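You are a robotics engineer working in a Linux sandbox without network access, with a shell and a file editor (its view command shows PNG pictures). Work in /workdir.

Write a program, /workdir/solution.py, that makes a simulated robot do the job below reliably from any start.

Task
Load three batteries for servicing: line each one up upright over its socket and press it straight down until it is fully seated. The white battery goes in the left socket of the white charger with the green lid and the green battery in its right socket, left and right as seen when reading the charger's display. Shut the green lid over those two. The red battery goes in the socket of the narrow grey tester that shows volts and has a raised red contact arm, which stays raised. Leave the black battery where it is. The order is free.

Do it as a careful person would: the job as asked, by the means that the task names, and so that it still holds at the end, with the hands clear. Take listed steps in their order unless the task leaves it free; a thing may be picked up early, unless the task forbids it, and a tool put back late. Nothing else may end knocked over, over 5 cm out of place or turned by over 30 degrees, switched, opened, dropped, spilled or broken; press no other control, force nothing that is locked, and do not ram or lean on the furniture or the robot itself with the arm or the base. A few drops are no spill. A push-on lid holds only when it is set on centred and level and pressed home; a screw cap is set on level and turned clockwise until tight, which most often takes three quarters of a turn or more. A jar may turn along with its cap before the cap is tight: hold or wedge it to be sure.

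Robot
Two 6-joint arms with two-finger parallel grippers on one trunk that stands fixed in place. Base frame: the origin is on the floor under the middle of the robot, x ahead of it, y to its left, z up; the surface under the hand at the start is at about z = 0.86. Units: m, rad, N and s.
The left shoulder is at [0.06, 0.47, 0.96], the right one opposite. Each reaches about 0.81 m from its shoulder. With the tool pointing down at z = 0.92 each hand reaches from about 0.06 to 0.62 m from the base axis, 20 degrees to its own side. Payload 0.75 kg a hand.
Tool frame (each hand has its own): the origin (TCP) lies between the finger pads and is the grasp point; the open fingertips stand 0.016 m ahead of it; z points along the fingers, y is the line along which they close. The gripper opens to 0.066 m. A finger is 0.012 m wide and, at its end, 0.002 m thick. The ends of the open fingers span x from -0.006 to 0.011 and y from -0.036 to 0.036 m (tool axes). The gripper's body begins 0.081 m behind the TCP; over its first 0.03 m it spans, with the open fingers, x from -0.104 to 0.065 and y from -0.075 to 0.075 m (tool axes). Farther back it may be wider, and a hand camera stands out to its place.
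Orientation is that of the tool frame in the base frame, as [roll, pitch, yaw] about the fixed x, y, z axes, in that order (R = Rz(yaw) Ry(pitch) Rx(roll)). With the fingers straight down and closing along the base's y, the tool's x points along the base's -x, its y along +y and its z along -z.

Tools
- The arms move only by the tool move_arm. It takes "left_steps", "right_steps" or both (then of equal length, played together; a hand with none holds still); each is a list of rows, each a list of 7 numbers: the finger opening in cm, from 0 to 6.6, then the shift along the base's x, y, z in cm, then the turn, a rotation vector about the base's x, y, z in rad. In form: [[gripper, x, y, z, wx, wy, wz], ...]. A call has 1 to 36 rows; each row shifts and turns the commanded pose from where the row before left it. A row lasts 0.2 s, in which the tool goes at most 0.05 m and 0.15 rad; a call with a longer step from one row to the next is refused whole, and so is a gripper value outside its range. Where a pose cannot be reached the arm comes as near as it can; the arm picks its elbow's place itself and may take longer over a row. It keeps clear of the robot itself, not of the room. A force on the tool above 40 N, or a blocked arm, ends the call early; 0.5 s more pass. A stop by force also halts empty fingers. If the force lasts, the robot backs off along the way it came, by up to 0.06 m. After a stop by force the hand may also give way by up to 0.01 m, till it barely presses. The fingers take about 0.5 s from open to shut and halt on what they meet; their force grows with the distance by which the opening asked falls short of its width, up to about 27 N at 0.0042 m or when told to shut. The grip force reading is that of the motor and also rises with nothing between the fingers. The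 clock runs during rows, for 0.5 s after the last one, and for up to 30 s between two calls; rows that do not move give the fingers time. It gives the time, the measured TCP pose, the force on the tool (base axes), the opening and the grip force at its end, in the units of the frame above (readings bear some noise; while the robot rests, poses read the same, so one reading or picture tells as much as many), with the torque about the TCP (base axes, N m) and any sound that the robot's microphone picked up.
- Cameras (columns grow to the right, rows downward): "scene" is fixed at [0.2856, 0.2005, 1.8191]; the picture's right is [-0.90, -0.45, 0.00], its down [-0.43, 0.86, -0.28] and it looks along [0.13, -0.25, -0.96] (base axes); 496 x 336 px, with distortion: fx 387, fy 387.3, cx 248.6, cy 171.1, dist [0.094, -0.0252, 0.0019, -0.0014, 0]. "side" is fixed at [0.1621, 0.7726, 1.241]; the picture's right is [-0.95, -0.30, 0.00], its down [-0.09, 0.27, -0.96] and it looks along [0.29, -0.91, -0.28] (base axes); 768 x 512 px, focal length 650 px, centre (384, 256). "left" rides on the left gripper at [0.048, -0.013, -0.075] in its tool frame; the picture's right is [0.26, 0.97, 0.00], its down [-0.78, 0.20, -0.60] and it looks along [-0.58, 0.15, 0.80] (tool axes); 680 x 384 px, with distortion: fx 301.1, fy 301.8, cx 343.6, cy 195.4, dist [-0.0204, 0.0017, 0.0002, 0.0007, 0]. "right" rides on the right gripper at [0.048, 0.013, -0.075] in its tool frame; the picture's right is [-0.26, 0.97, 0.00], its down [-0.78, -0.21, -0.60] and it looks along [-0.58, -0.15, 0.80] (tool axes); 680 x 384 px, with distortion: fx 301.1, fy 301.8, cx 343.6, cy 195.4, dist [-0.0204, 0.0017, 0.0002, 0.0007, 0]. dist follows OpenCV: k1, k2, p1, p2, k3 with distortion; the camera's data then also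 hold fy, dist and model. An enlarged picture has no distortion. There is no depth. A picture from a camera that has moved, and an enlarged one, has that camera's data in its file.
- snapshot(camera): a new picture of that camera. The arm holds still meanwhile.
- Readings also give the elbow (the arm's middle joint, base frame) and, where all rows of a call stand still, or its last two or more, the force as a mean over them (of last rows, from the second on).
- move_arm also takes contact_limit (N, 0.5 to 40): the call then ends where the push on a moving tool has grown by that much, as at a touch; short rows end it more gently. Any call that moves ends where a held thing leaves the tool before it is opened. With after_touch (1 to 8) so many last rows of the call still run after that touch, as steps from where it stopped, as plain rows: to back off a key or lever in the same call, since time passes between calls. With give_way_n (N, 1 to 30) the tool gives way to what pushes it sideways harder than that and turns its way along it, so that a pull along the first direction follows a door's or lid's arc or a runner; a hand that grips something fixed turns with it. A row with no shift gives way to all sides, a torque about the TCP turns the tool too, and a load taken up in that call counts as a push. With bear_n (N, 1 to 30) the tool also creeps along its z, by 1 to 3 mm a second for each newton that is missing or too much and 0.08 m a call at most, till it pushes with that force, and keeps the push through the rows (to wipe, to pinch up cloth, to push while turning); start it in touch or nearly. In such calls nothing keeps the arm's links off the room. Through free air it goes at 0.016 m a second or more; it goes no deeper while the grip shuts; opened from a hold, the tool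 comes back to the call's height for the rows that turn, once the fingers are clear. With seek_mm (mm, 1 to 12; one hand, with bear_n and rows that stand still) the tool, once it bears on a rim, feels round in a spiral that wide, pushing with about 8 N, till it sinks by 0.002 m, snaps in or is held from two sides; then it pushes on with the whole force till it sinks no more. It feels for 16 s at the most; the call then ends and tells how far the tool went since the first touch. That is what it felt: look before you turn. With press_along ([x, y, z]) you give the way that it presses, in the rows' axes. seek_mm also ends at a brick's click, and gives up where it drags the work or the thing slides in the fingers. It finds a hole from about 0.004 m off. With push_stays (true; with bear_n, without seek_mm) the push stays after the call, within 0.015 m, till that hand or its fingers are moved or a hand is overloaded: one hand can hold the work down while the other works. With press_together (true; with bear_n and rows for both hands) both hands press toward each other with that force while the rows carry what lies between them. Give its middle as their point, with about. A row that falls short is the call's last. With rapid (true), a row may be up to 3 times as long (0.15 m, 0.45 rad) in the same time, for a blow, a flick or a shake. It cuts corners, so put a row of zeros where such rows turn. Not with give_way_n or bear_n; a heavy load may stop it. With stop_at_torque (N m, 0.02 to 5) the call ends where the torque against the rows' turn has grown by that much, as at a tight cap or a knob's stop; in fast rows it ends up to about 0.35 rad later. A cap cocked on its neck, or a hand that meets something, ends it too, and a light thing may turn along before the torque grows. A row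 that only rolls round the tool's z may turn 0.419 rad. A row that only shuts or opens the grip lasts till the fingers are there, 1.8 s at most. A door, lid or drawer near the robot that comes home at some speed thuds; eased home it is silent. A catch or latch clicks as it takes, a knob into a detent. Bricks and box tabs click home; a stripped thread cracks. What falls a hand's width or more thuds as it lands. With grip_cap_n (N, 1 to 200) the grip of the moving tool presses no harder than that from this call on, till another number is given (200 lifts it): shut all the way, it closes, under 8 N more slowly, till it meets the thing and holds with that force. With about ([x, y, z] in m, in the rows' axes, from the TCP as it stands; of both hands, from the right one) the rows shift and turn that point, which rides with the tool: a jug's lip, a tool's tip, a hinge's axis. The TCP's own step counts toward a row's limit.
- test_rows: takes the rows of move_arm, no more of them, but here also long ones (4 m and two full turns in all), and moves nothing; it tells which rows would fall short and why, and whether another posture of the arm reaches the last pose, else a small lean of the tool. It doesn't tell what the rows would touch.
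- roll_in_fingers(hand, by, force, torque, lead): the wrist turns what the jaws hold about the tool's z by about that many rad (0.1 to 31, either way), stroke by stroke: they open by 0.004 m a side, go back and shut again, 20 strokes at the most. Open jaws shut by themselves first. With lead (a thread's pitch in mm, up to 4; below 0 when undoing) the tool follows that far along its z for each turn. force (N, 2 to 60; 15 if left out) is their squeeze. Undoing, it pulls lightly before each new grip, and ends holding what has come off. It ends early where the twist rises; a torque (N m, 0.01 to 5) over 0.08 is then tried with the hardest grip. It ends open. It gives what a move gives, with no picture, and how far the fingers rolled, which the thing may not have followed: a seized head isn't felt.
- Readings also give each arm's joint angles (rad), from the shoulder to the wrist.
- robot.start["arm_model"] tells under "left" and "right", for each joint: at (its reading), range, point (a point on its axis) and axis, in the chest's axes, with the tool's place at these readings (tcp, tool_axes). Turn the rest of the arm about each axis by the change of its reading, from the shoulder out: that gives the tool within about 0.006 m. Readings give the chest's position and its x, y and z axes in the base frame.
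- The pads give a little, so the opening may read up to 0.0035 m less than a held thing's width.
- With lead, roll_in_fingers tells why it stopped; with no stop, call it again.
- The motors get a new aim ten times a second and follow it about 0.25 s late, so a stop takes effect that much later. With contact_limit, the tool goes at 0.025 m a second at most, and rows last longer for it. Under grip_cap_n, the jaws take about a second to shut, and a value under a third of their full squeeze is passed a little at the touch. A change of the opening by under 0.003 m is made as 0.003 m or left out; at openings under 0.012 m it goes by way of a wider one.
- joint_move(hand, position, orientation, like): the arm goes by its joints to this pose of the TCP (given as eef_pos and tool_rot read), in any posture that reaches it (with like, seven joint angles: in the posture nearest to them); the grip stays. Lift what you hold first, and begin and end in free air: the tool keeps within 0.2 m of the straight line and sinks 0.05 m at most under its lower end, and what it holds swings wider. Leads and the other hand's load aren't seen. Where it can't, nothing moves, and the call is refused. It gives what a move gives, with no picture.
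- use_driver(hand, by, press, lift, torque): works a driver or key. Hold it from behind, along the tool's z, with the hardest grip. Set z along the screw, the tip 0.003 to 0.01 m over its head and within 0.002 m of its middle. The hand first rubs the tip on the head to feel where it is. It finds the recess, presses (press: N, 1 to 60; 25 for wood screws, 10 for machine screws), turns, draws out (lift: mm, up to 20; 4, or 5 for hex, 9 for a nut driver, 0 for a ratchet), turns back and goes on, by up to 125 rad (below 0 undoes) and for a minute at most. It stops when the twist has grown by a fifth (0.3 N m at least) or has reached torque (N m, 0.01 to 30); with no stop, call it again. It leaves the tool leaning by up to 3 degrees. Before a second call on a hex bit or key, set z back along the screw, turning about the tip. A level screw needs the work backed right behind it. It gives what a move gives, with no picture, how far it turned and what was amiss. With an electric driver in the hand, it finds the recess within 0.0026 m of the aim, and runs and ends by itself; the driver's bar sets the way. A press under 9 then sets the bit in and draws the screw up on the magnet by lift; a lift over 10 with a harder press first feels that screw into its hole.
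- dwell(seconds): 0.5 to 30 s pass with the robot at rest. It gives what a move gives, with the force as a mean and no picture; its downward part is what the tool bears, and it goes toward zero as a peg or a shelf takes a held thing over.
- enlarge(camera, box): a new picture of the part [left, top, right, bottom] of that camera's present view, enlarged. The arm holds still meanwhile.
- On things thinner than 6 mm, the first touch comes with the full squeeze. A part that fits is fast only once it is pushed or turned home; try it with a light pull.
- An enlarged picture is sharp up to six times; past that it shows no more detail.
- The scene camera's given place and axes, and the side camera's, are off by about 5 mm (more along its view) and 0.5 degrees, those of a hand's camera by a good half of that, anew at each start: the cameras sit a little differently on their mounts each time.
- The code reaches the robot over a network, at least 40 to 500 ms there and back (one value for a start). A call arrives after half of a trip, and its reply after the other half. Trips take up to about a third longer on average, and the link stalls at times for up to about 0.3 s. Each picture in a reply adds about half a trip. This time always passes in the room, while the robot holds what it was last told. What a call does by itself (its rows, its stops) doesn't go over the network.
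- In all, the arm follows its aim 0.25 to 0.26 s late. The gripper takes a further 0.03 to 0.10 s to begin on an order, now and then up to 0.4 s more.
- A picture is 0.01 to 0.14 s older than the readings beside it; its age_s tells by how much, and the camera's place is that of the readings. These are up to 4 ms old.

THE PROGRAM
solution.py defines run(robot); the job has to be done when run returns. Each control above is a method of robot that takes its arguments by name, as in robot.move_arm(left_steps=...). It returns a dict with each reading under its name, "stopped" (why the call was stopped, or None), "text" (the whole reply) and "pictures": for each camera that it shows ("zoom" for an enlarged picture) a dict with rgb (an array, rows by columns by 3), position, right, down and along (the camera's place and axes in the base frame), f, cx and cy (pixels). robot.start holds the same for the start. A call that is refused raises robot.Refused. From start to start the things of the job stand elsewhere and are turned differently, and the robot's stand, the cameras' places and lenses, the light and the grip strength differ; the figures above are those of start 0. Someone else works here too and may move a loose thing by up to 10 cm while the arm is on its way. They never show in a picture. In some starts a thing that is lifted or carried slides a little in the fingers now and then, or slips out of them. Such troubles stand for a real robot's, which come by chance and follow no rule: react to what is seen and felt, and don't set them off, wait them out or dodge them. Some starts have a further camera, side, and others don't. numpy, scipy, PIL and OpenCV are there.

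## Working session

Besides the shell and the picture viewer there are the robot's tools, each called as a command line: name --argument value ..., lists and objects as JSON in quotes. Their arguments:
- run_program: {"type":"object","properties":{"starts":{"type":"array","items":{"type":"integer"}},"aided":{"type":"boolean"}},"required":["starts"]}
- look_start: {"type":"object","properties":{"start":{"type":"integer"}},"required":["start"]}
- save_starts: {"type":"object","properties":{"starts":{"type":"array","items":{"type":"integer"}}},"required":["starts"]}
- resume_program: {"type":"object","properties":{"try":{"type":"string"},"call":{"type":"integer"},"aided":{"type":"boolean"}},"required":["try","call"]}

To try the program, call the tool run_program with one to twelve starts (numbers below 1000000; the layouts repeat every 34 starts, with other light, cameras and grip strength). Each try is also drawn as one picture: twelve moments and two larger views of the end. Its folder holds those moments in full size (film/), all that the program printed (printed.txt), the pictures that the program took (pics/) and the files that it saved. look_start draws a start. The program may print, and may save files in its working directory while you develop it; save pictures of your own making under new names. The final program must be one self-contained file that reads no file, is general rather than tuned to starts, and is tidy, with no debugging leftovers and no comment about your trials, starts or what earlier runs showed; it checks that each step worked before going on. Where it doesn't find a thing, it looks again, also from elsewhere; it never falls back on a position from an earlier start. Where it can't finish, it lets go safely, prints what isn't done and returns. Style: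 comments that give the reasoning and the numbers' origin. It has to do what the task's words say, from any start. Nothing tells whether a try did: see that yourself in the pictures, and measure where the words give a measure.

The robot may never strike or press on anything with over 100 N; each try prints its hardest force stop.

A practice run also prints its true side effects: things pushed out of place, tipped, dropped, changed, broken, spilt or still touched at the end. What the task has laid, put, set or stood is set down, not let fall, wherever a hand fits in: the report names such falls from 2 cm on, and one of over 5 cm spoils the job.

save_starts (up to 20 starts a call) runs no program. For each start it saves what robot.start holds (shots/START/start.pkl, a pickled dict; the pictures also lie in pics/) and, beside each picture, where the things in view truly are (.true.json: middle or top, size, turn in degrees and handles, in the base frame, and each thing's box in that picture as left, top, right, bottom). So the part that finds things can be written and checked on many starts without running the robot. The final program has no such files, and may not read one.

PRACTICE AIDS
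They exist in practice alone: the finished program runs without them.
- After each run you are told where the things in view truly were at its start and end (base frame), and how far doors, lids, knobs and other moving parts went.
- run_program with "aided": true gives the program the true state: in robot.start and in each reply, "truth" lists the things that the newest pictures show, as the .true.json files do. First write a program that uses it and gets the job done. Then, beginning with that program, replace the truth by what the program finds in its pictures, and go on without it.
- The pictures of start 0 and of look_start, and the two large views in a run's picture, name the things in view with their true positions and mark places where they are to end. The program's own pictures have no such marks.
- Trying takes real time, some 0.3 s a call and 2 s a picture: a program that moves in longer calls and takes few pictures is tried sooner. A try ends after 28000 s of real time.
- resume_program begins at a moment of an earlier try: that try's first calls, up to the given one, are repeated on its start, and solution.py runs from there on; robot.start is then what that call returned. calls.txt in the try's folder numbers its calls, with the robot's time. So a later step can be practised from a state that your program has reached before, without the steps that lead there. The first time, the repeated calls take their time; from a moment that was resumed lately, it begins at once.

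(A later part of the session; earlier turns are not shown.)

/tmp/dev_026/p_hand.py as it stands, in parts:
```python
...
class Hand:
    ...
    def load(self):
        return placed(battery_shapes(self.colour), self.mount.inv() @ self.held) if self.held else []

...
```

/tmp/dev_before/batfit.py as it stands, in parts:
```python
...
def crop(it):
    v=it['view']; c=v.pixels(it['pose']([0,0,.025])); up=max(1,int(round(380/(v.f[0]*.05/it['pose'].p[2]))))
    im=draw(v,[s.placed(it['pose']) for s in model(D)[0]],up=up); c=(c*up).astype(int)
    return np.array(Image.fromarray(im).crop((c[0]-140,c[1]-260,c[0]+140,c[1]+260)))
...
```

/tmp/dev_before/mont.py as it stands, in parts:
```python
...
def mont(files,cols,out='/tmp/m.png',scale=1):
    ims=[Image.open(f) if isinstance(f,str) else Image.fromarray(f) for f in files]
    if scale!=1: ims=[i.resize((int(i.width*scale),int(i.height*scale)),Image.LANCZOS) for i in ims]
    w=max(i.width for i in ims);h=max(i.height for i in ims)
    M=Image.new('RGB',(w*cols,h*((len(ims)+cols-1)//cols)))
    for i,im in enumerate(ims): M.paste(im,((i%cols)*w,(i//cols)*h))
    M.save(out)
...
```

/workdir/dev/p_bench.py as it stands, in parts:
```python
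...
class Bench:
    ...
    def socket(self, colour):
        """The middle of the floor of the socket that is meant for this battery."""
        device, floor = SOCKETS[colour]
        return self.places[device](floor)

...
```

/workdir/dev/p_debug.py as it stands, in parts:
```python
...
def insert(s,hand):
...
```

View /workdir/runs/028_start255584/film.png

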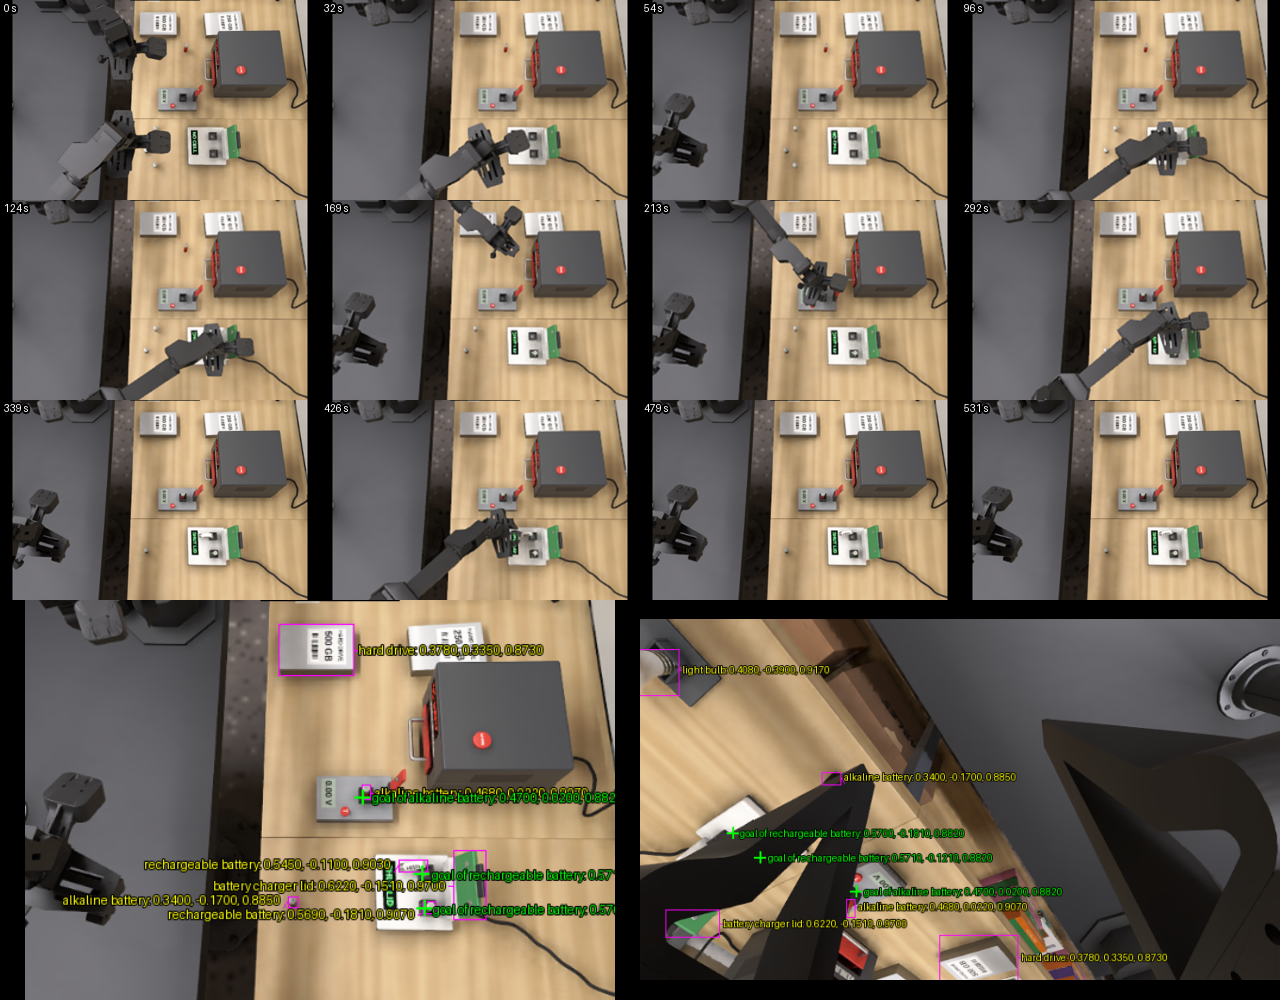

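```bash
cd /workdir; ls runs/028_start255584/pics | grep png | tr '\n' ' '; echo; head -5 runs/028_start255584/calls.txt | cut -c1-200; cat dev/mont.py | head -40; cat dev/cc.py
```

```text
000_left.png 000_right.png 000_scene.png 000_side.png 005_scene.png 006_zoom.png 008_zoom.png 010_zoom.png 011_zoom.png 012_zoom.png 013_zoom.png 014_zoom.png 015_zoom.png 016_zoom.png 017_zoom.png 018_zoom.png 019_zoom.png 023_right.png 025_right.png 029_scene.png 030_zoom.png 031_zoom.png 032_zoom.png 033_zoom.png 034_zoom.png 036_zoom.png 037_zoom.png 038_zoom.png 039_zoom.png 041_zoom.png 042_zoom.png 043_zoom.png 046_right.png 048_right.png 052_right.png 055_right.png 063_right.png 068_right.png 071_right.png 073_right.png 093_right.png 102_scene.png 103_zoom.png 104_zoom.png 105_zoom.png 106_zoom.png 107_zoom.png 108_zoom.png 110_zoom.png 111_zoom.png 112_zoom.png 113_zoom.png 114_zoom.png 116_zoom.png 119_left.png 121_left.png 125_left.png 127_left.png 131_left.png 135_left.png 138_left.png 141_left.png 160_left.png 167_scene.png 168_zoom.png 169_zoom.png 170_zoom.png 171_zoom.png 172_zoom.png 173_zoom.png 174_zoom.png 175_zoom.png 177_zoom.png 178_zoom.png 179_zoom.png 180_zoom.png 182_right.png 186_right.png 189_right.png 193_right.png 197_right.png 200_right.png 202_right.png 238_right.png 246_scene.png 247_zoom.png 248_zoom.png 249_zoom.png 252_right.png 256_scene.png 257_zoom.png 258_zoom.png 259_zoom.png 262_right.png 268_right.png 271_right.png 274_right.png 281_scene.png 282_zoom.png 283_zoom.png 284_zoom.png 287_right.png 290_right.png 295_scene.png 296_zoom.png 297_zoom.png 298_zoom.png 301_right.png 304_right.png 308_right.png 311_right.png 320_scene.png 321_zoom.png 322_zoom.png 323_zoom.png 326_right.png 331_right.png 335_right.png 337_right.png 341_scene.png 342_zoom.png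 343_zoom.png 344_zoom.png 347_right.png 350_right.png 353_right.png 355_right.png 360_scene.png 361_zoom.png 362_zoom.png 363_zoom.png 364_zoom.png 365_zoom.png 366_zoom.png 367_zoom.png 368_zoom.png 369_zoom.png 370_zoom.png 371_zoom.png 372_zoom.png 
1 1.2 s move_arm
2 4.8 s move_arm
3 8.1 s move_arm
4 8.2 s snapshot
5 13.4 s enlarge
import sys
from PIL import Image
def mont(files,cols,out='/tmp/m.png',scale=1):
    ims=[Image.open(f) if isinstance(f,str) else Image.fromarray(f) for f in files]
    if scale!=1: ims=[i.resize((int(i.width*scale),int(i.height*scale)),Image.LANCZOS) for i in ims]
    w=max(i.width for i in ims);h=max(i.height for i in ims)
    M=Image.new('RGB',(w*cols,h*((len(ims)+cols-1)//cols)))
    for i,im in enumerate(ims): M.paste(im,((i%cols)*w,(i//cols)*h))
    M.save(out)
if __name__=='__main__': mont(sys.argv[3:],int(sys.argv[1]),scale=float(sys.argv[2]))
import pickle,sys,glob,numpy as np
np.set_printoptions(precision=1,suppress=True,linewidth=200)
d=sorted(glob.glob(f'/workdir/runs/{sys.argv[1]}*'))[0]; C=pickle.load(open(d+'/calls.pkl','rb')); h=sys.argv[2]
for n in range(int(sys.argv[3]),int(sys.argv[4])+1):
    k,a,r=C[n-1]
    if k!='move_arm': print(n,k,a); continue
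    rows=np.array(a.get(h+'_steps',[[0]*7]))
    print(n,f"t{r['time_s']:.1f} rows{len(rows)} g{rows[0,0]:.1f} sum",rows[:,1:4].sum(0)*10,np.degrees(rows[:,4:].sum(0)),'pos',np.array(r[h+'_eef_pos'])*1000,'gap',round(r[h+'_finger_gap']*1000,1),'F',r[h+'_gripper_force'],r[h+'_contact_force'],(r['stopped'] or '')[:60])
```

```bash
cd /workdir; P=runs/028_start255584/pics; python3 dev/mont.py 3 0.65 $P/025_right.png $P/182_right.png $P/193_right.png $P/197_right.png $P/202_right.png $P/238_right.png $P/252_right.png $P/262_right.png $P/271_right.png $P/274_right.png $P/287_right.png $P/311_right.png; cp /tmp/m.png /tmp/a1.png; python3 dev/mont.py 3 0.85 $P/168_zoom.png $P/247_zoom.png $P/257_zoom.png $P/282_zoom.png $P/321_zoom.png $P/361_zoom.png; cp /tmp/m.png /tmp/a2.png; sed -n 150,225p runs/028_start255584/calls.txt | tr '\n' ';'
```

```text
150 235.1 s enlarge;151 236.1 s enlarge;152 236.9 s enlarge;153 245.1 s move_arm;154 245.2 s snapshot;155 247.5 s move_arm;156 248.5 s move_arm;157 248.6 s snapshot;158 250.4 s move_arm;159 251.4 s move_arm;160 251.4 s snapshot;161 253.3 s move_arm;162 255.5 s move_arm;163 257.0 s move_arm;164 257.1 s snapshot;165 260.4 s move_arm;166 261.6 s move_arm;167 261.6 s snapshot;168 266.0 s move_arm;169 266.9 s move_arm;170 267.0 s snapshot;171 272.5 s move_arm;172 272.5 s snapshot;173 277.0 s move_arm;174 278.0 s move_arm;175 278.9 s move_arm;176 280.0 s move_arm;177 280.9 s move_arm;178 282.0 s move_arm;179 283.0 s move_arm;180 284.0 s move_arm;181 285.0 s move_arm;182 285.9 s move_arm;183 286.9 s move_arm;184 287.8 s move_arm;185 288.8 s move_arm;186 289.9 s move_arm;187 290.8 s move_arm;188 291.8 s move_arm;189 292.8 s move_arm;190 293.7 s move_arm;191 294.7 s move_arm;192 295.6 s move_arm;193 296.6 s move_arm;194 297.6 s move_arm;195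 298.5 s move_arm;196 299.5 s move_arm;197 300.4 s move_arm;198 301.4 s move_arm;199 302.4 s move_arm;200 303.3 s move_arm;201 304.3 s move_arm;202 305.3 s move_arm;203 306.2 s move_arm;204 307.2 s move_arm;205 307.2 s snapshot;206 309.5 s move_arm;207 310.9 s move_arm;208 312.3 s move_arm;209 313.4 s move_arm;210 314.6 s move_arm;211 317.0 s move_arm;212 321.1 s move_arm;213 321.2 s snapshot;214 321.4 s enlarge;215 324.1 s enlarge;216 324.3 s enlarge;217 331.1 s move_arm;218 332.2 s move_arm;219 332.3 s snapshot;220 333.4 s move_arm;221 338.6 s move_arm;222 338.7 s snapshot;223 338.9 s enlarge;224 341.8 s enlarge;225 342.1 s enlarge;
```

View /tmp/a1.png

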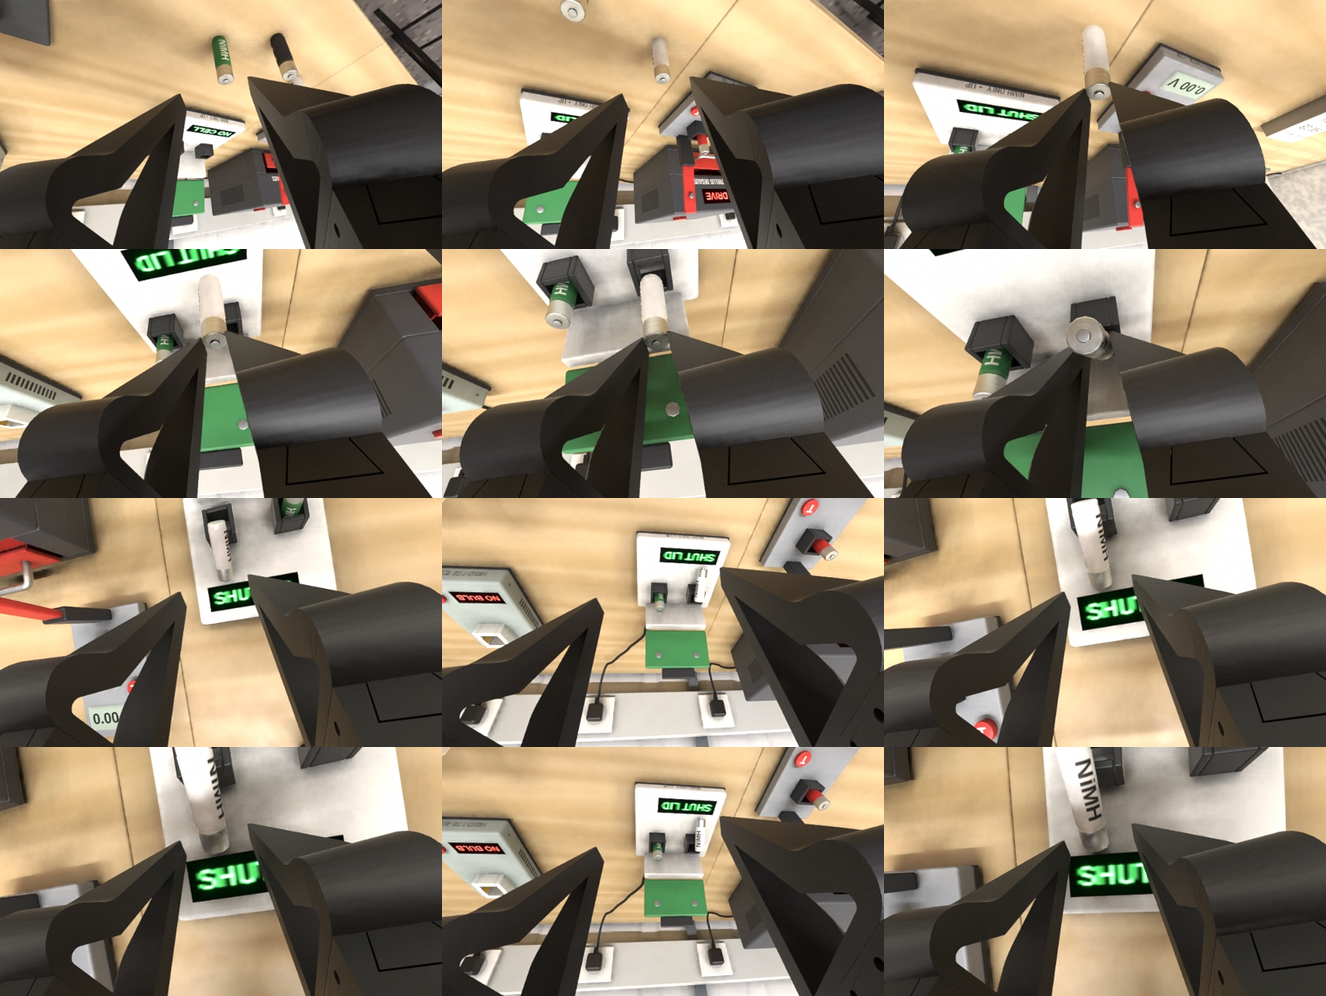

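View /tmp/a2.png

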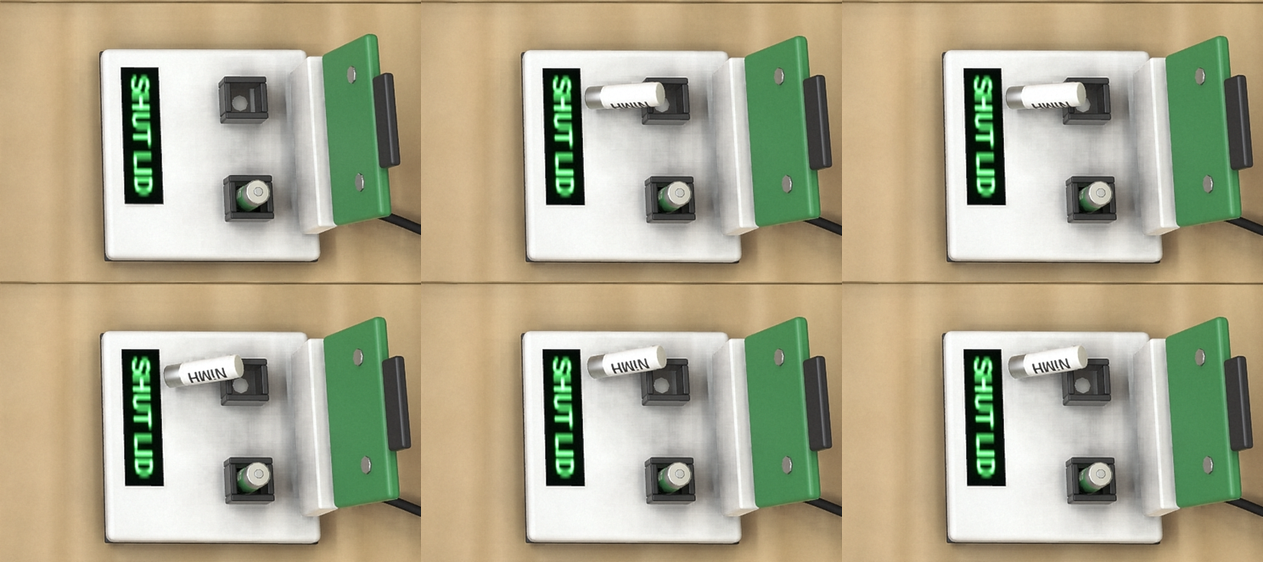

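```bash
cd /workdir; P=runs/028_start255584/pics; python3 - <<'E'
import sys; sys.path.insert(0,'dev')
from mont import mont
from PIL import Image
import numpy as np, json
P='runs/028_start255584/pics/'
ims=[np.array(Image.open(P+f'{n}_right.png').convert('RGB').crop((200,0,460,200)).resize((520,400),Image.LANCZOS)) for n in ('071','073','093','200','202','238')]
mont(ims,3,'/tmp/a1.png')
for n in ('071','073','093','200','202','238'):
    j=json.load(open(P+f'{n}_right.json')); print(n,j['position'],j['along'])
E
cat dev/p_debug.py | head -150; cat dev/inj.sh dev/mk.sh dev/build.sh
```

```text
071 [0.4782, -0.1672, 1.0164] [0.8101, -0.153, -0.566]
073 [0.5035, -0.1687, 1.0119] [0.8128, -0.1458, -0.564]
093 [0.5019, -0.1679, 0.9831] [0.8137, -0.1469, -0.5624]
200 [0.4729, -0.1148, 1.0242] [0.8642, -0.0937, -0.4944]
202 [0.4945, -0.1135, 1.0188] [0.8737, -0.0865, -0.4787]
238 [0.4911, -0.1102, 0.9726] [0.8536, -0.1005, -0.511]
import pickle, time, traceback
SEATED=[]
INJECT={}
np.set_printoptions(precision=1,suppress=True,linewidth=220)
DBG=dict(n=0,truth={},robot=None,log=open('log.txt','w'),fits=[])
def say(*a): print(f"[{DBG['n']}]",*a,file=DBG['log'],flush=True)
class Spy:
    def __init__(s,r): s.r=r; s.start=r.start; s.Refused=r.Refused; s.note(r.start)
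    def note(s,rep):
        T=rep.get('truth')
        if T: DBG['truth']=T['things'] if isinstance(T,dict) else T
        for t in DBG['truth']:
            if t['name']=='battery charger lid' and abs(t['now']-DBG.get('lid',100.2))>.25:
                DBG['lid']=t['now']; j=DBG.get('job'); h=j and j.hands[1]
                say('LID',t['now'],j and (j.bench.places['charger'].inv()(h.pose()(mm(2,34,20)))-HINGE)*1000)
    def __getattr__(s,k):
        def f(**a):
            rep=getattr(s.r,k)(**a); DBG['n']+=1
            if DBG.get('job'): DBG['job'].hands[0].readings.update(rep)
            s.note(rep); DBG.setdefault('calls',[]).append((k,a,{x:v for x,v in rep.items() if x not in('pictures','text')}))
            odd=[x for x in rep if 'stops so far' not in x and 'joints allow' not in x and 'mean force' not in x and x!='taken' and 'times; it' not in x and x not in s.start and x not in('stopped','text','pictures','truth')]
            if rep['stopped'] or odd: say('!!',k,rep['stopped'],{x:rep[x] for x in odd})
            return rep
        return f
def T_():
    out=[]
    for t in DBG['truth']:
        if 'batter' in t['name'] and ('rechargeable' in t['name'] or 'alkaline' in t['name']): out.append(t)
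    return out
def true_near(p):
    c=[(np.linalg.norm(np.array(t['centre'])-p),i,t) for i,t in enumerate(T_()) if 'centre' in t]
    return min(c)[2] if c else None
def true_well(p):
    c=[np.array(t['top']) for t in DBG['truth'] if 'well' in t['name'] and 'top' in t]
    return min(c,key=lambda w:np.linalg.norm(w-p)) if c else None
_track=track
def track(*a,**k):
    f=_track(*a,**k); DBG['fits'].append(f"{f.share:.2f}/{f.count}"); return f
def fits():
    s=' '.join(DBG['fits']); DBG['fits'].clear(); return s
def wrap(cls,name,after):
    f=getattr(cls,name)
    def g(self,*a,**k):
        hand=a[0] if a and isinstance(a[0],Hand) else self if isinstance(self,Hand) else None
        before=(hand.pose(),hand.held,hand.mount) if hand else None
        try: r=f(self,*a,**k)
        except Setback as e: say(name,'SETBACK',e,fits()[-9:]); raise
        after(self,before,r,*a,**k); return r
    setattr(cls,name,g)
def dpose(a,b): return f"d={(b.p-a.p)*1000} r={np.degrees(turn_of(b.R@a.R.T))}"
def load_state(job,hand,colour):
    B=hand.pose()@hand.held; s=job.bench.socket(colour); t=true_near(B(MIDDLE)); w=true_well(s)
    out=f"est mid-sock {(B(MIDDLE)-s)*1000} lean {np.degrees(B.R[:2,2])}"
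    if t and w is not None: out+=f" err {(B(MIDDLE)-s-np.array(t['centre'])+w)*1000} tilt {t.get('tilt')}"
        
    return out
wrap(Job,'sight',lambda s,b,r,hand,view,dev,*a,**k: say('sight',hand.name,dev,fits()[-9:],dpose(b[0],hand.pose())))
wrap(Hand,'find_mount',lambda s,b,r,view: say('mount',s.name,fits(),dpose(b[2],s.mount)))
wrap(Job,'sight_battery',lambda s,b,r,hand,col,cell,sp,**k: say('battery',col,fits()[-9:],(hand.pose().p-b[0].p)*1000,'pad-axis',(hand.pose()(PAD)-cell.pose.p)*1000))
wrap(Job,'sight_load',lambda s,b,r,hand,view: say('load',hand.colour,fits()[-9:],dpose(b[1],hand.held),load_state(s,hand,hand.colour)))
wrap(Bench,'survey',lambda s,b,r: say('survey',{d:(p.p[:2]*1000,round(np.degrees(turn_of(p.R)[2]),1)) for d,p in s.places.items()},'lid',round(np.degrees(s.lid)),sorted(s.seated),{c:(k.pose.p[:2]*1000,round(float(k.belief(c)),2),'' if k.stands() else 'LYING') for c,k in s.named().items()},len(s.cells)))
wrap(Job,'lower',lambda s,b,r,hand,*a: say('lowered to',round(r*1000,1),' '.join(DBG.pop('steps',[]))))
_settle=Hand.settle
def settle(s,target,near,**k):
    n=DBG['n']; r=_settle(s,target,near,**k)
    if not r: say('  settle',r,DBG['n']-n,dpose(target,s.pose()))
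    return r
Hand.settle=settle
_lower=Job.lower
def lower(s,hand,goal,b):
    f=hand.follow; DBG['steps']=[]
    def follow(*a,**k):
        r=f(*a,**k); d=(hand.pose().p-goal.p)*1000; DBG['steps'].append(f"({d[0]:.1f},{d[1]:.1f},{d[2]:.1f}|{hand.read('contact_force')[2]:.0f})"); return r
    hand.follow=follow
    try: return _lower(s,hand,goal,b)
    finally: del hand.follow
Job.lower=lower
_plan=plan_pick
def plan_pick(b,h,c,cell):
    r=_plan(b,h,c,cell); say('plan',c,r[0].name,'lean',round(np.degrees(lean_of(r[2].held))),'heading',round(np.degrees(r[0].heading(r[1]@r[2].held.inv()))),'open',r[2].opening,'at',round(r[2].held.inv()(TIP)[2]*1000),'' if cell.stands() else 'LYING'); return r
_rest=plan_rest
def plan_rest(b,h):
    r=_rest(b,h); say('rest',h.colour,r.p*1000,'axis',r.R[:,2]*100,'hd',round(np.degrees(h.heading(r@h.held.inv())))); return r
_take=take
def take(robot,camera,box=None):
    v=_take(robot,camera,box); j=DBG.get('job')
    if j and camera!='scene':
        h=[h for h in j.hands if h.name==camera][0]
        DBG.setdefault('states',{})[DBG['n']]=dict(hand=camera,pose=(h.pose().p,h.pose().R),mount=(h.mount.p,h.mount.R),colour=h.colour,held=h.held and (h.held.p,h.held.R),gap=float(h.read('finger_gap')),places={d:(p.p,p.R) for d,p in j.bench.places.items()},cells={c:(k.pose.p,k.pose.R) for c,k in j.bench.named().items()},lid=j.bench.lid,seated=set(j.bench.seated),carried=set(j.bench.carried),truth=DBG['truth'])
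    return v
_survey=Bench.survey
def survey(b):
    _survey(b)
    DBG.setdefault('surveys',{})[DBG['n']]=dict(places={d:(p.p,p.R) for d,p in b.places.items()},seated=set(b.seated),lid=b.lid,truth=DBG['truth'])
    k=DBG['nsurvey']=DBG.get('nsurvey',0)+1
    if k in INJECT.get('move',{}):
        what,d,a=INJECT['move'][k]; say('INJECT move',what,d,a)
        if what in b.places: b.places[what]=Pose(b.places[what].p+[*d,0],about_z(a)@b.places[what].R)
        elif what in b.named(): c=b.named()[what]; c.pose=c.pose.shifted([*d,0])
Bench.survey=survey
_follow=Hand.follow
def follow(h,poses,still=1):
    if h.held and len(poses)>1 and h.colour in INJECT.get('drop',{}):
        k=DBG['ncarry']=DBG.get('ncarry',0)+1
        when=INJECT['drop'][h.colour][0]
        if k==when or when=='high' and (poses[-1]@h.held).p[2]>BENCH+.06 or when=='across' and np.linalg.norm((poses[-1].p-h.pose().p)[:2])>.04:
            m=max(1,int(len(poses)*INJECT['drop'].pop(h.colour)[1])); _follow(h,poses[:m],0)
            say('INJECT drop',h.colour,(h.pose()@h.held).p*1000)
            h.robot.move_arm(**{h.name+'_steps':[[1.7,.5,.3,.5,0,0,0]]*3+[[0,0,0,0,0,0,0]]*3})
            return _follow(h,[],1)
    return _follow(h,poses,still)
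Hand.follow=follow
_pick=Job.pick
def pick(*a):
    DBG['npick']=DBG.get('npick',0)+1; DBG['ncarry']=0; _pick(*a)
    if a[2] in INJECT.get('shove',{}):
        d,yaw=INJECT['shove'].pop(a[2]); b=a[0].bench; what=SOCKETS[a[2]][0]; say('INJECT shove',what,d,yaw)
        b.places[what]=Pose(b.places[what].p+[*d,0],about_z(yaw)@b.places[what].R)
Job.pick=pick
_insert=Job.insert
def insert(s,hand):
    if hand.colour not in INJECT.get('lay',[]): return _insert(s,hand)
    INJECT['lay'].remove(hand.colour); rng=DBG.setdefault('rng',np.random.default_rng(int(abs(s.bench.places['charger'].p[0])*1e7)))
    dev=SOCKETS[hand.colour][0]; side=rng.choice([-1,1]); w=1 if dev=='charger' else .6
    xy=rng.uniform(-45,-15) if w==1 else rng.uniform(-55,-40),side*w*rng.uniform(15,40); a=rng.uniform(-.6,.6); tilt=np.radians(22)*(rng.random()<.8)
    _,place=best_upright(hand,s.bench.obstacles(),s.bench.socket(hand.colour),Grip(hand.held),to_socket)
    B=Pose(s.bench.places[dev](mm(*xy,30)),turn(side*tilt*np.array([np.cos(a),np.sin(a),0]))@place.R)@hand.held.inv()
    s.travel(hand,B.shifted(.03*UP)); s.sight(hand,hand.look(),dev,.005,.02); hand.settle(B,.003); say('INJECT lay',hand.colour,np.round(xy),round(np.degrees(tilt)))
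    hand.held=hand.colour=None; hand.set_fingers(.05); hand.settle(hand.pose().shifted(.05*UP),.01)
    raise Setback('laid')
Job.insert=insert
def run(robot):
    DBG['robot']=robot
    j=DBG['job']=Job(Spy(robot))
    j.bench.seated=set(SEATED)
    try: j.run()
    except Exception: print(traceback.format_exc())
    pickle.dump(DBG.get('states'),open('states.pkl','wb')); pickle.dump(DBG.get('surveys'),open('surveys.pkl','wb')); pickle.dump(DBG.get('calls'),open('calls.pkl','wb')); say('end')
#!/bin/bash
# inj.sh 'python dict': build with debug and that injection
/workdir/dev/mk.sh p_debug; sed -i "s/^INJECT={}/INJECT=$1/" /workdir/solution.py
#!/bin/bash
/workdir/dev/build.sh p_head p_geom p_shapes p_view p_things p_hand p_find p_bench p_plan p_job "$@"; python3 -c "import ast;ast.parse(open('/workdir/solution.py').read())"; python3 -m pyflakes /workdir/solution.py 2>/dev/null | head
#!/bin/bash
cd /workdir/dev; python3 - "$@" <<'P'
import sys
open('/workdir/solution.py','w').write('\n\n'.join(open(f'{n}.py').read().rstrip('\n')+'\n' for n in sys.argv[1:]))
P
```

View /tmp/a1.png

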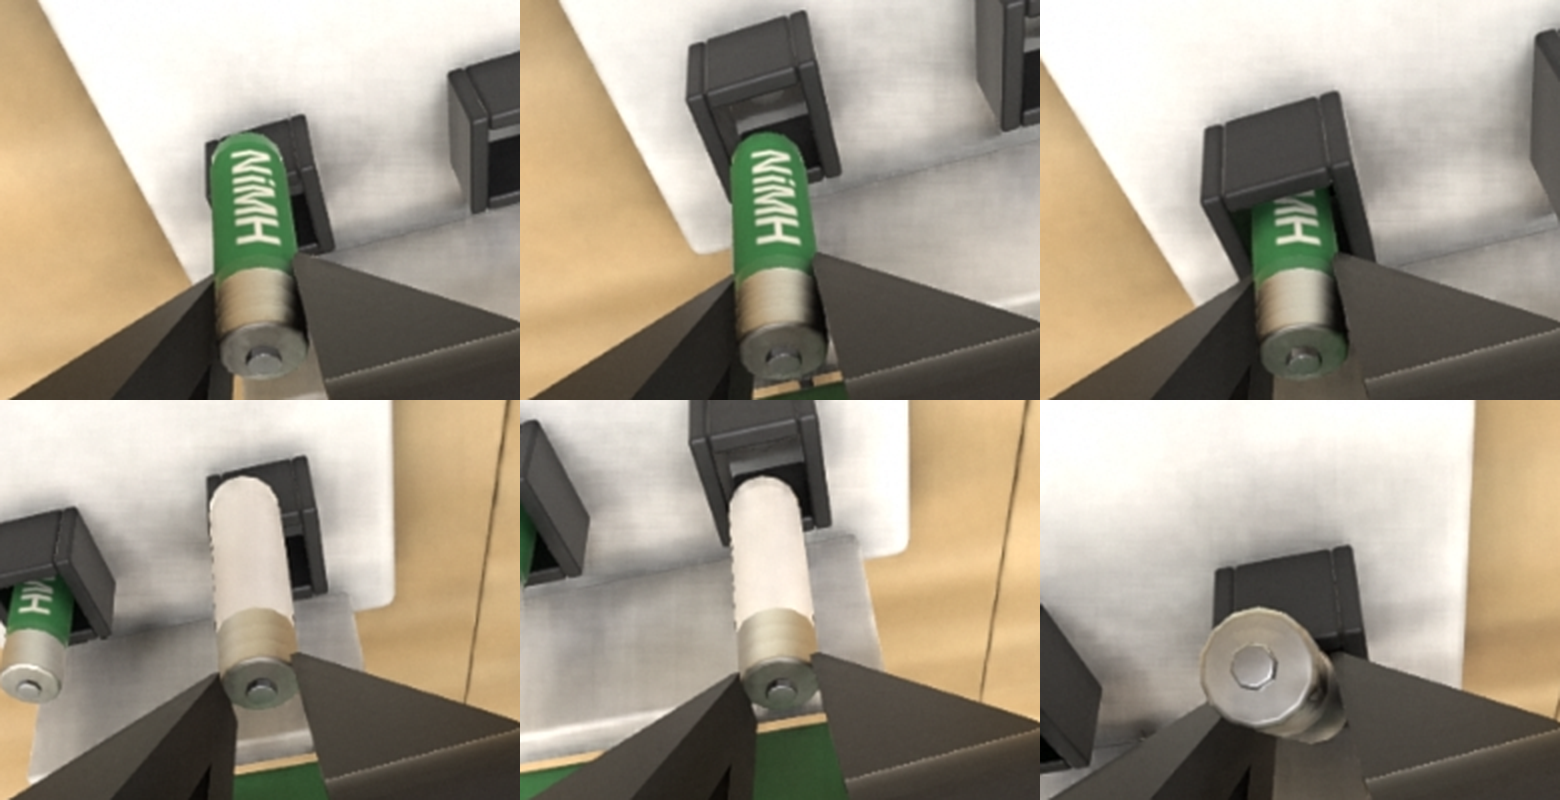

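```bash
cd /workdir; cat > solution.py <<'E'
import numpy as np, pickle
def show(r,tag):
    T=r['truth']; T=T['things'] if isinstance(T,dict) else T
    out=[]
    for t in T:
        if 'rechargeable' in t['name'] and t['centre'][1]>-0.15 or 'first well' in t['name']:
            out.append({k:v for k,v in t.items() if k in('centre','top','tilt','axis')})
    print(tag,out)
def run(robot):
    s=robot.start
    r=robot.snapshot(camera='right'); show(r,'start')
    print({k:v for k,v in s.items() if k.startswith('right_')})
    for k in range(16):
        m=robot.move_arm(right_steps=[[0,0,0,-.3,0,0,0],[0,0,0,0,0,0,0]])
        r=robot.snapshot(camera='right')
        show(r,(m['right_eef_pos'],m['right_contact_force'],m['right_finger_gap'],m['right_gripper_force']))
E
```

```text
(no output)
```

resume_program --try "028_start255584" --call 173 --aided true

```text
start 255584: the program ran to its end; ended at 294 s after 33 calls; force stops 0; side effects: nimh is still touched; picture: runs/029_start255584/film.png
truly, at the start (base frame, m): rechargeable battery middle [0.372, -0.094, 0.885], turned 34.0 degrees; battery charger first well top [0.57, -0.12, 0.882], turned -90.0 degrees; rechargeable battery middle [0.371, -0.219, 0.885], turned -73.0 degrees; battery charger second well top [0.57, -0.18, 0.882], turned -90.0 degrees; battery charger lid middle [0.619, -0.15, 0.97], turned to 100.2 degrees (shut 0.0, open 105.0); alkaline battery middle [0.486, 0.226, 0.885], turned -114.0 degrees; battery tester well top [0.47, 0.02, 0.882], turned -90.0 degrees; alkaline battery middle [0.34, -0.17, 0.885], turned 90.0 degrees; battery tester contact lid middle [0.518, 0.02, 0.97], turned to 100.1 degrees (shut 0.0, open 105.0); battery tester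 test button middle [0.432, -0.008, 0.885], slid to -0.0 (shut 0.0, open 0.003); battery tester middle [0.45, 0.02, 0.898], turned -90.0 degrees; light bulb middle [0.408, -0.39, 0.917], turned 90.0 degrees; battery charger middle [0.55, -0.15, 0.896], turned -90.0 degrees; light bulb middle [0.408, -0.485, 0.917], turned 90.0 degrees; drive eraser start button middle [0.653, 0.08, 1.003], slid to -0.0 (shut 0.0, open 0.003); hard drive middle [0.378, 0.335, 0.873], turned -90.0 degrees
truly, at the end (base frame, m): rechargeable battery middle [0.579, -0.118, 0.929], turned 4.0 degrees; battery charger first well top [0.57, -0.12, 0.882], turned -90.0 degrees; rechargeable battery middle [0.569, -0.18, 0.907], turned -108.0 degrees; battery charger second well top [0.57, -0.18, 0.882], turned -90.0 degrees; battery charger lid middle [0.619, -0.15, 0.97], turned to 101.1 degrees (shut 0.0, open 105.0); alkaline battery middle [0.468, 0.022, 0.907], turned 177.0 degrees; battery tester well top [0.47, 0.02, 0.882], turned -90.0 degrees; battery charger middle [0.55, -0.15, 0.896], turned -90.0 degrees; battery tester contact lid middle [0.518, 0.02, 0.97], turned to 100.5 degrees (shut 0.0, open 105.0); battery tester test button middle [0.432, -0.008, 0.885], slid to -0.0 (shut 0.0, open 0.003); battery tester middle [0.45, 0.02, 0.898], turned -90.0 degrees; drive eraser start button middle [0.653, 0.08, 1.003], slid to -0.0 (shut 0.0, open 0.003); battery charger cord middle [0.756, -0.245, 0.889]; alkaline battery middle [0.34, -0.17, 0.885], turned 90.0 degrees; drive eraser drawer middle [0.65, 0.13, 0.888], slid to 0.0 (shut 0.0, open 0.17); drive eraser middle [0.693, 0.13, 0.93], turned -90.0 degrees
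truly, parts that move: battery charger lid turns from 0 (shut) to 105 (open) degrees: 100.2 at the start, 100.2 to 101.1 on the way, 101.1 at the end; battery tester contact lid turns from 0 (shut) to 105 (open) degrees: 100.1 at the start, 100.1 to 100.5 on the way, 100.5 at the end; battery tester test button slides from 0 (shut) to 3 (open) mm: -0 at the start, -0 to -0 on the way, -0 at the end; drive eraser start button slides from 0 (shut) to 3 (open) mm: -0 at the start, -0 to -0 on the way, -0 at the end; drive eraser drawer slides from 0 (shut) to 170 (open) mm: 0 at the start, 0 to 0 on the way, 0 at the end
3, -3.028], 'right_contact_force': [-27.6, -20.5, -7.5], 'right_torque': [0.28, -0.21, 0.15], 'right_finger_gap': 0.0124, 'right_gripper_force': 24.8, 'right_joint angles': [0.684, 0.782, 0.0, 0.714, -0.279, 1.311, 0.607], 'right_elbow': [0.2569, -0.31, 1.131]}
([0.573, -0.12, 0.9724], [-2.7, -2.2, 2.9], 0.0124, 24.9) [{'centre': [0.574, -0.12, 0.934], 'tilt': 1}, {'top': [0.57, -0.12, 0.882]}]
([0.5732, -0.1194, 0.9699], [-4.5, -2.2, 2.5], 0.0124, 25.2) [{'centre': [0.574, -0.119, 0.931], 'tilt': 1}, {'top': [0.57, -0.12, 0.882]}]
([0.5731, -0.1195, 0.968], [6.1, 5.6, 7.3], 0.0124, 25.1) [{'centre': [0.574, -0.119, 0.93], 'tilt': 1}, {'top': [0.57, -0.12, 0.882]}]
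([0.5738, -0.1188, 0.9673], [6.7, 6.0, 9.3], 0.0124, 24.8) [{'centre': [0.575, -0.119, 0.929], 'tilt': 0}, {'top': [0.57, -0.12, 0.882]}]
([0.5758, -0.1182, 0.9672], [21.2, 17.0, 16.2], 0.0124, 25.0) [{'centre': [0.576, -0.118, 0.929], 'tilt': 3}, {'top': [0.57, -0.12, 0.882]}]
([0.5766, -0.1181, 0.9672], [19.8, 17.4, 17.4], 0.0124, 24.9) [{'centre': [0.577, -0.118, 0.929], 'tilt': 3}, {'top': [0.57, -0.12, 0.882]}]
([0.5763, -0.1183, 0.9672], [19.2, 17.1, 18.3], 0.0124, 24.4) [{'centre': [0.577, -0.118, 0.929], 'tilt': 3}, {'top': [0.57, -0.12, 0.882]}]
([0.5771, -0.1181, 0.967], [19.8, 16.6, 20.4], 0.0124, 24.8) [{'centre': [0.577, -0.118, 0.929], 'tilt': 4}, {'top': [0.57, -0.12, 0.882]}]
([0.5774, -0.1182, 0.9669], [19.8, 15.6, 21.1], 0.0124, 24.8) [{'centre': [0.577, -0.118, 0.929], 'tilt': 4}, {'top': [0.57, -0.12, 0.882]}]
([0.5779, -0.118, 0.9666], [18.4, 16.1, 21.7], 0.0124, 25.0) [{'centre': [0.578, -0.118, 0.929], 'tilt': 4}, {'top': [0.57, -0.12, 0.882]}]
([0.5779, -0.1183, 0.964], [18.0, 15.2, 20.4], 0.0124, 25.2) [{'centre': [0.578, -0.118, 0.929], 'tilt': 4}, {'top': [0.57, -0.12, 0.882]}]
([0.5775, -0.1186, 0.9635], [18.3, 15.2, 22.1], 0.0124, 24.6) [{'centre': [0.578, -0.118, 0.929], 'tilt': 3}, {'top': [0.57, -0.12, 0.882]}]
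([0.578, -0.1182, 0.9633], [14.3, 11.5, 22.8], 0.0124, 24.8) [{'centre': [0.578, -0.118, 0.929], 'tilt': 4}, {'top': [0.57, -0.12, 0.882]}]
([0.5785, -0.1183, 0.9627], [17.0, 12.6, 23.9], 0.0124, 24.6) [{'centre': [0.578, -0.118, 0.929], 'tilt': 4}, {'top': [0.57, -0.12, 0.882]}]
([0.5788, -0.1184, 0.9623], [15.5, 12.9, 24.6], 0.0124, 25.0) [{'centre': [0.579, -0.118, 0.929], 'tilt': 4}, {'top': [0.57, -0.12, 0.882]}]
([0.5794, -0.1181, 0.9615], [17.2, 14.3, 26.4], 0.0124, 25.4) [{'centre': [0.579, -0.118, 0.929], 'tilt': 4}, {'top': [0.57, -0.12, 0.882]}]
```

```bash
cd /workdir
dev/mk.sh p_debug
```

```text
(no output)
```

run_program --starts '[255584]' --aided true

```text
start 255584: the program ran to its end; ended at 836 s after 546 calls; force stops 0; side effects: none; picture: runs/030_start255584/film.png
truly, at the start (base frame, m): rechargeable battery middle [0.372, -0.094, 0.885], turned 34.0 degrees; battery charger first well top [0.57, -0.12, 0.882], turned -90.0 degrees; rechargeable battery middle [0.371, -0.219, 0.885], turned -73.0 degrees; battery charger second well top [0.57, -0.18, 0.882], turned -90.0 degrees; battery charger lid middle [0.619, -0.15, 0.97], turned to 100.2 degrees (shut 0.0, open 105.0); alkaline battery middle [0.486, 0.226, 0.885], turned -114.0 degrees; battery tester well top [0.47, 0.02, 0.882], turned -90.0 degrees; alkaline battery middle [0.34, -0.17, 0.885], turned 90.0 degrees; battery tester contact lid middle [0.518, 0.02, 0.97], turned to 100.1 degrees (shut 0.0, open 105.0); battery tester test button middle [0.432, -0.008, 0.885], slid to -0.0 (shut 0.0, open 0.003); battery tester middle [0.45, 0.02, 0.898], turned -90.0 degrees; light bulb middle [0.408, -0.39, 0.917], turned 90.0 degrees; battery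 charger middle [0.55, -0.15, 0.896], turned -90.0 degrees; light bulb middle [0.408, -0.485, 0.917], turned 90.0 degrees; drive eraser start button middle [0.653, 0.08, 1.003], slid to -0.0 (shut 0.0, open 0.003); hard drive middle [0.378, 0.335, 0.873], turned -90.0 degrees
truly, at the end (base frame, m): rechargeable battery middle [0.578, -0.129, 0.907], turned -135.0 degrees; battery charger first well top [0.577, -0.129, 0.882], turned -88.0 degrees; rechargeable battery middle [0.578, -0.189, 0.907], turned -126.0 degrees; battery charger second well top [0.58, -0.189, 0.882], turned -88.0 degrees; battery charger lid middle [0.586, -0.159, 0.937], turned to 0.4 degrees (shut 0.0, open 105.0); alkaline battery middle [0.471, 0.02, 0.907], turned 178.0 degrees; battery tester well top [0.47, 0.02, 0.882], turned -90.0 degrees; alkaline battery middle [0.34, -0.17, 0.885], turned 90.0 degrees; hard drive middle [0.378, 0.335, 0.873], turned -90.0 degrees; light bulb middle [0.408, -0.39, 0.917], turned 90.0 degrees; battery tester test button middle [0.432, -0.008, 0.885], slid to -0.0 (shut 0.0, open 0.003)
truly, parts that move: battery charger lid turns from 0 (shut) to 105 (open) degrees: 100.2 at the start, 0.4 to 105 on the way, 0.4 at the end; battery tester contact lid turns from 0 (shut) to 105 (open) degrees: 100.1 at the start, 100.1 to 100.2 on the way, 100.2 at the end; battery tester test button slides from 0 (shut) to 3 (open) mm: -0 at the start, -0 to -0 on the way, -0 at the end; drive eraser start button slides from 0 (shut) to 3 (open) mm: -0 at the start, -0 to -0 on the way, -0 at the end; bulb tester test button slides from 0 (shut) to 3 (open) mm: -0 at the start, -0 to -0 on the way, -0 at the end; drive eraser drawer slides from 0 (shut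) to 170 (open) mm: 0 at the start, 0 to 0 on the way, 0 at the end
Setback: what was taken for the white battery is of another colour.
Setback: the battery has slipped out of the left hand.
```

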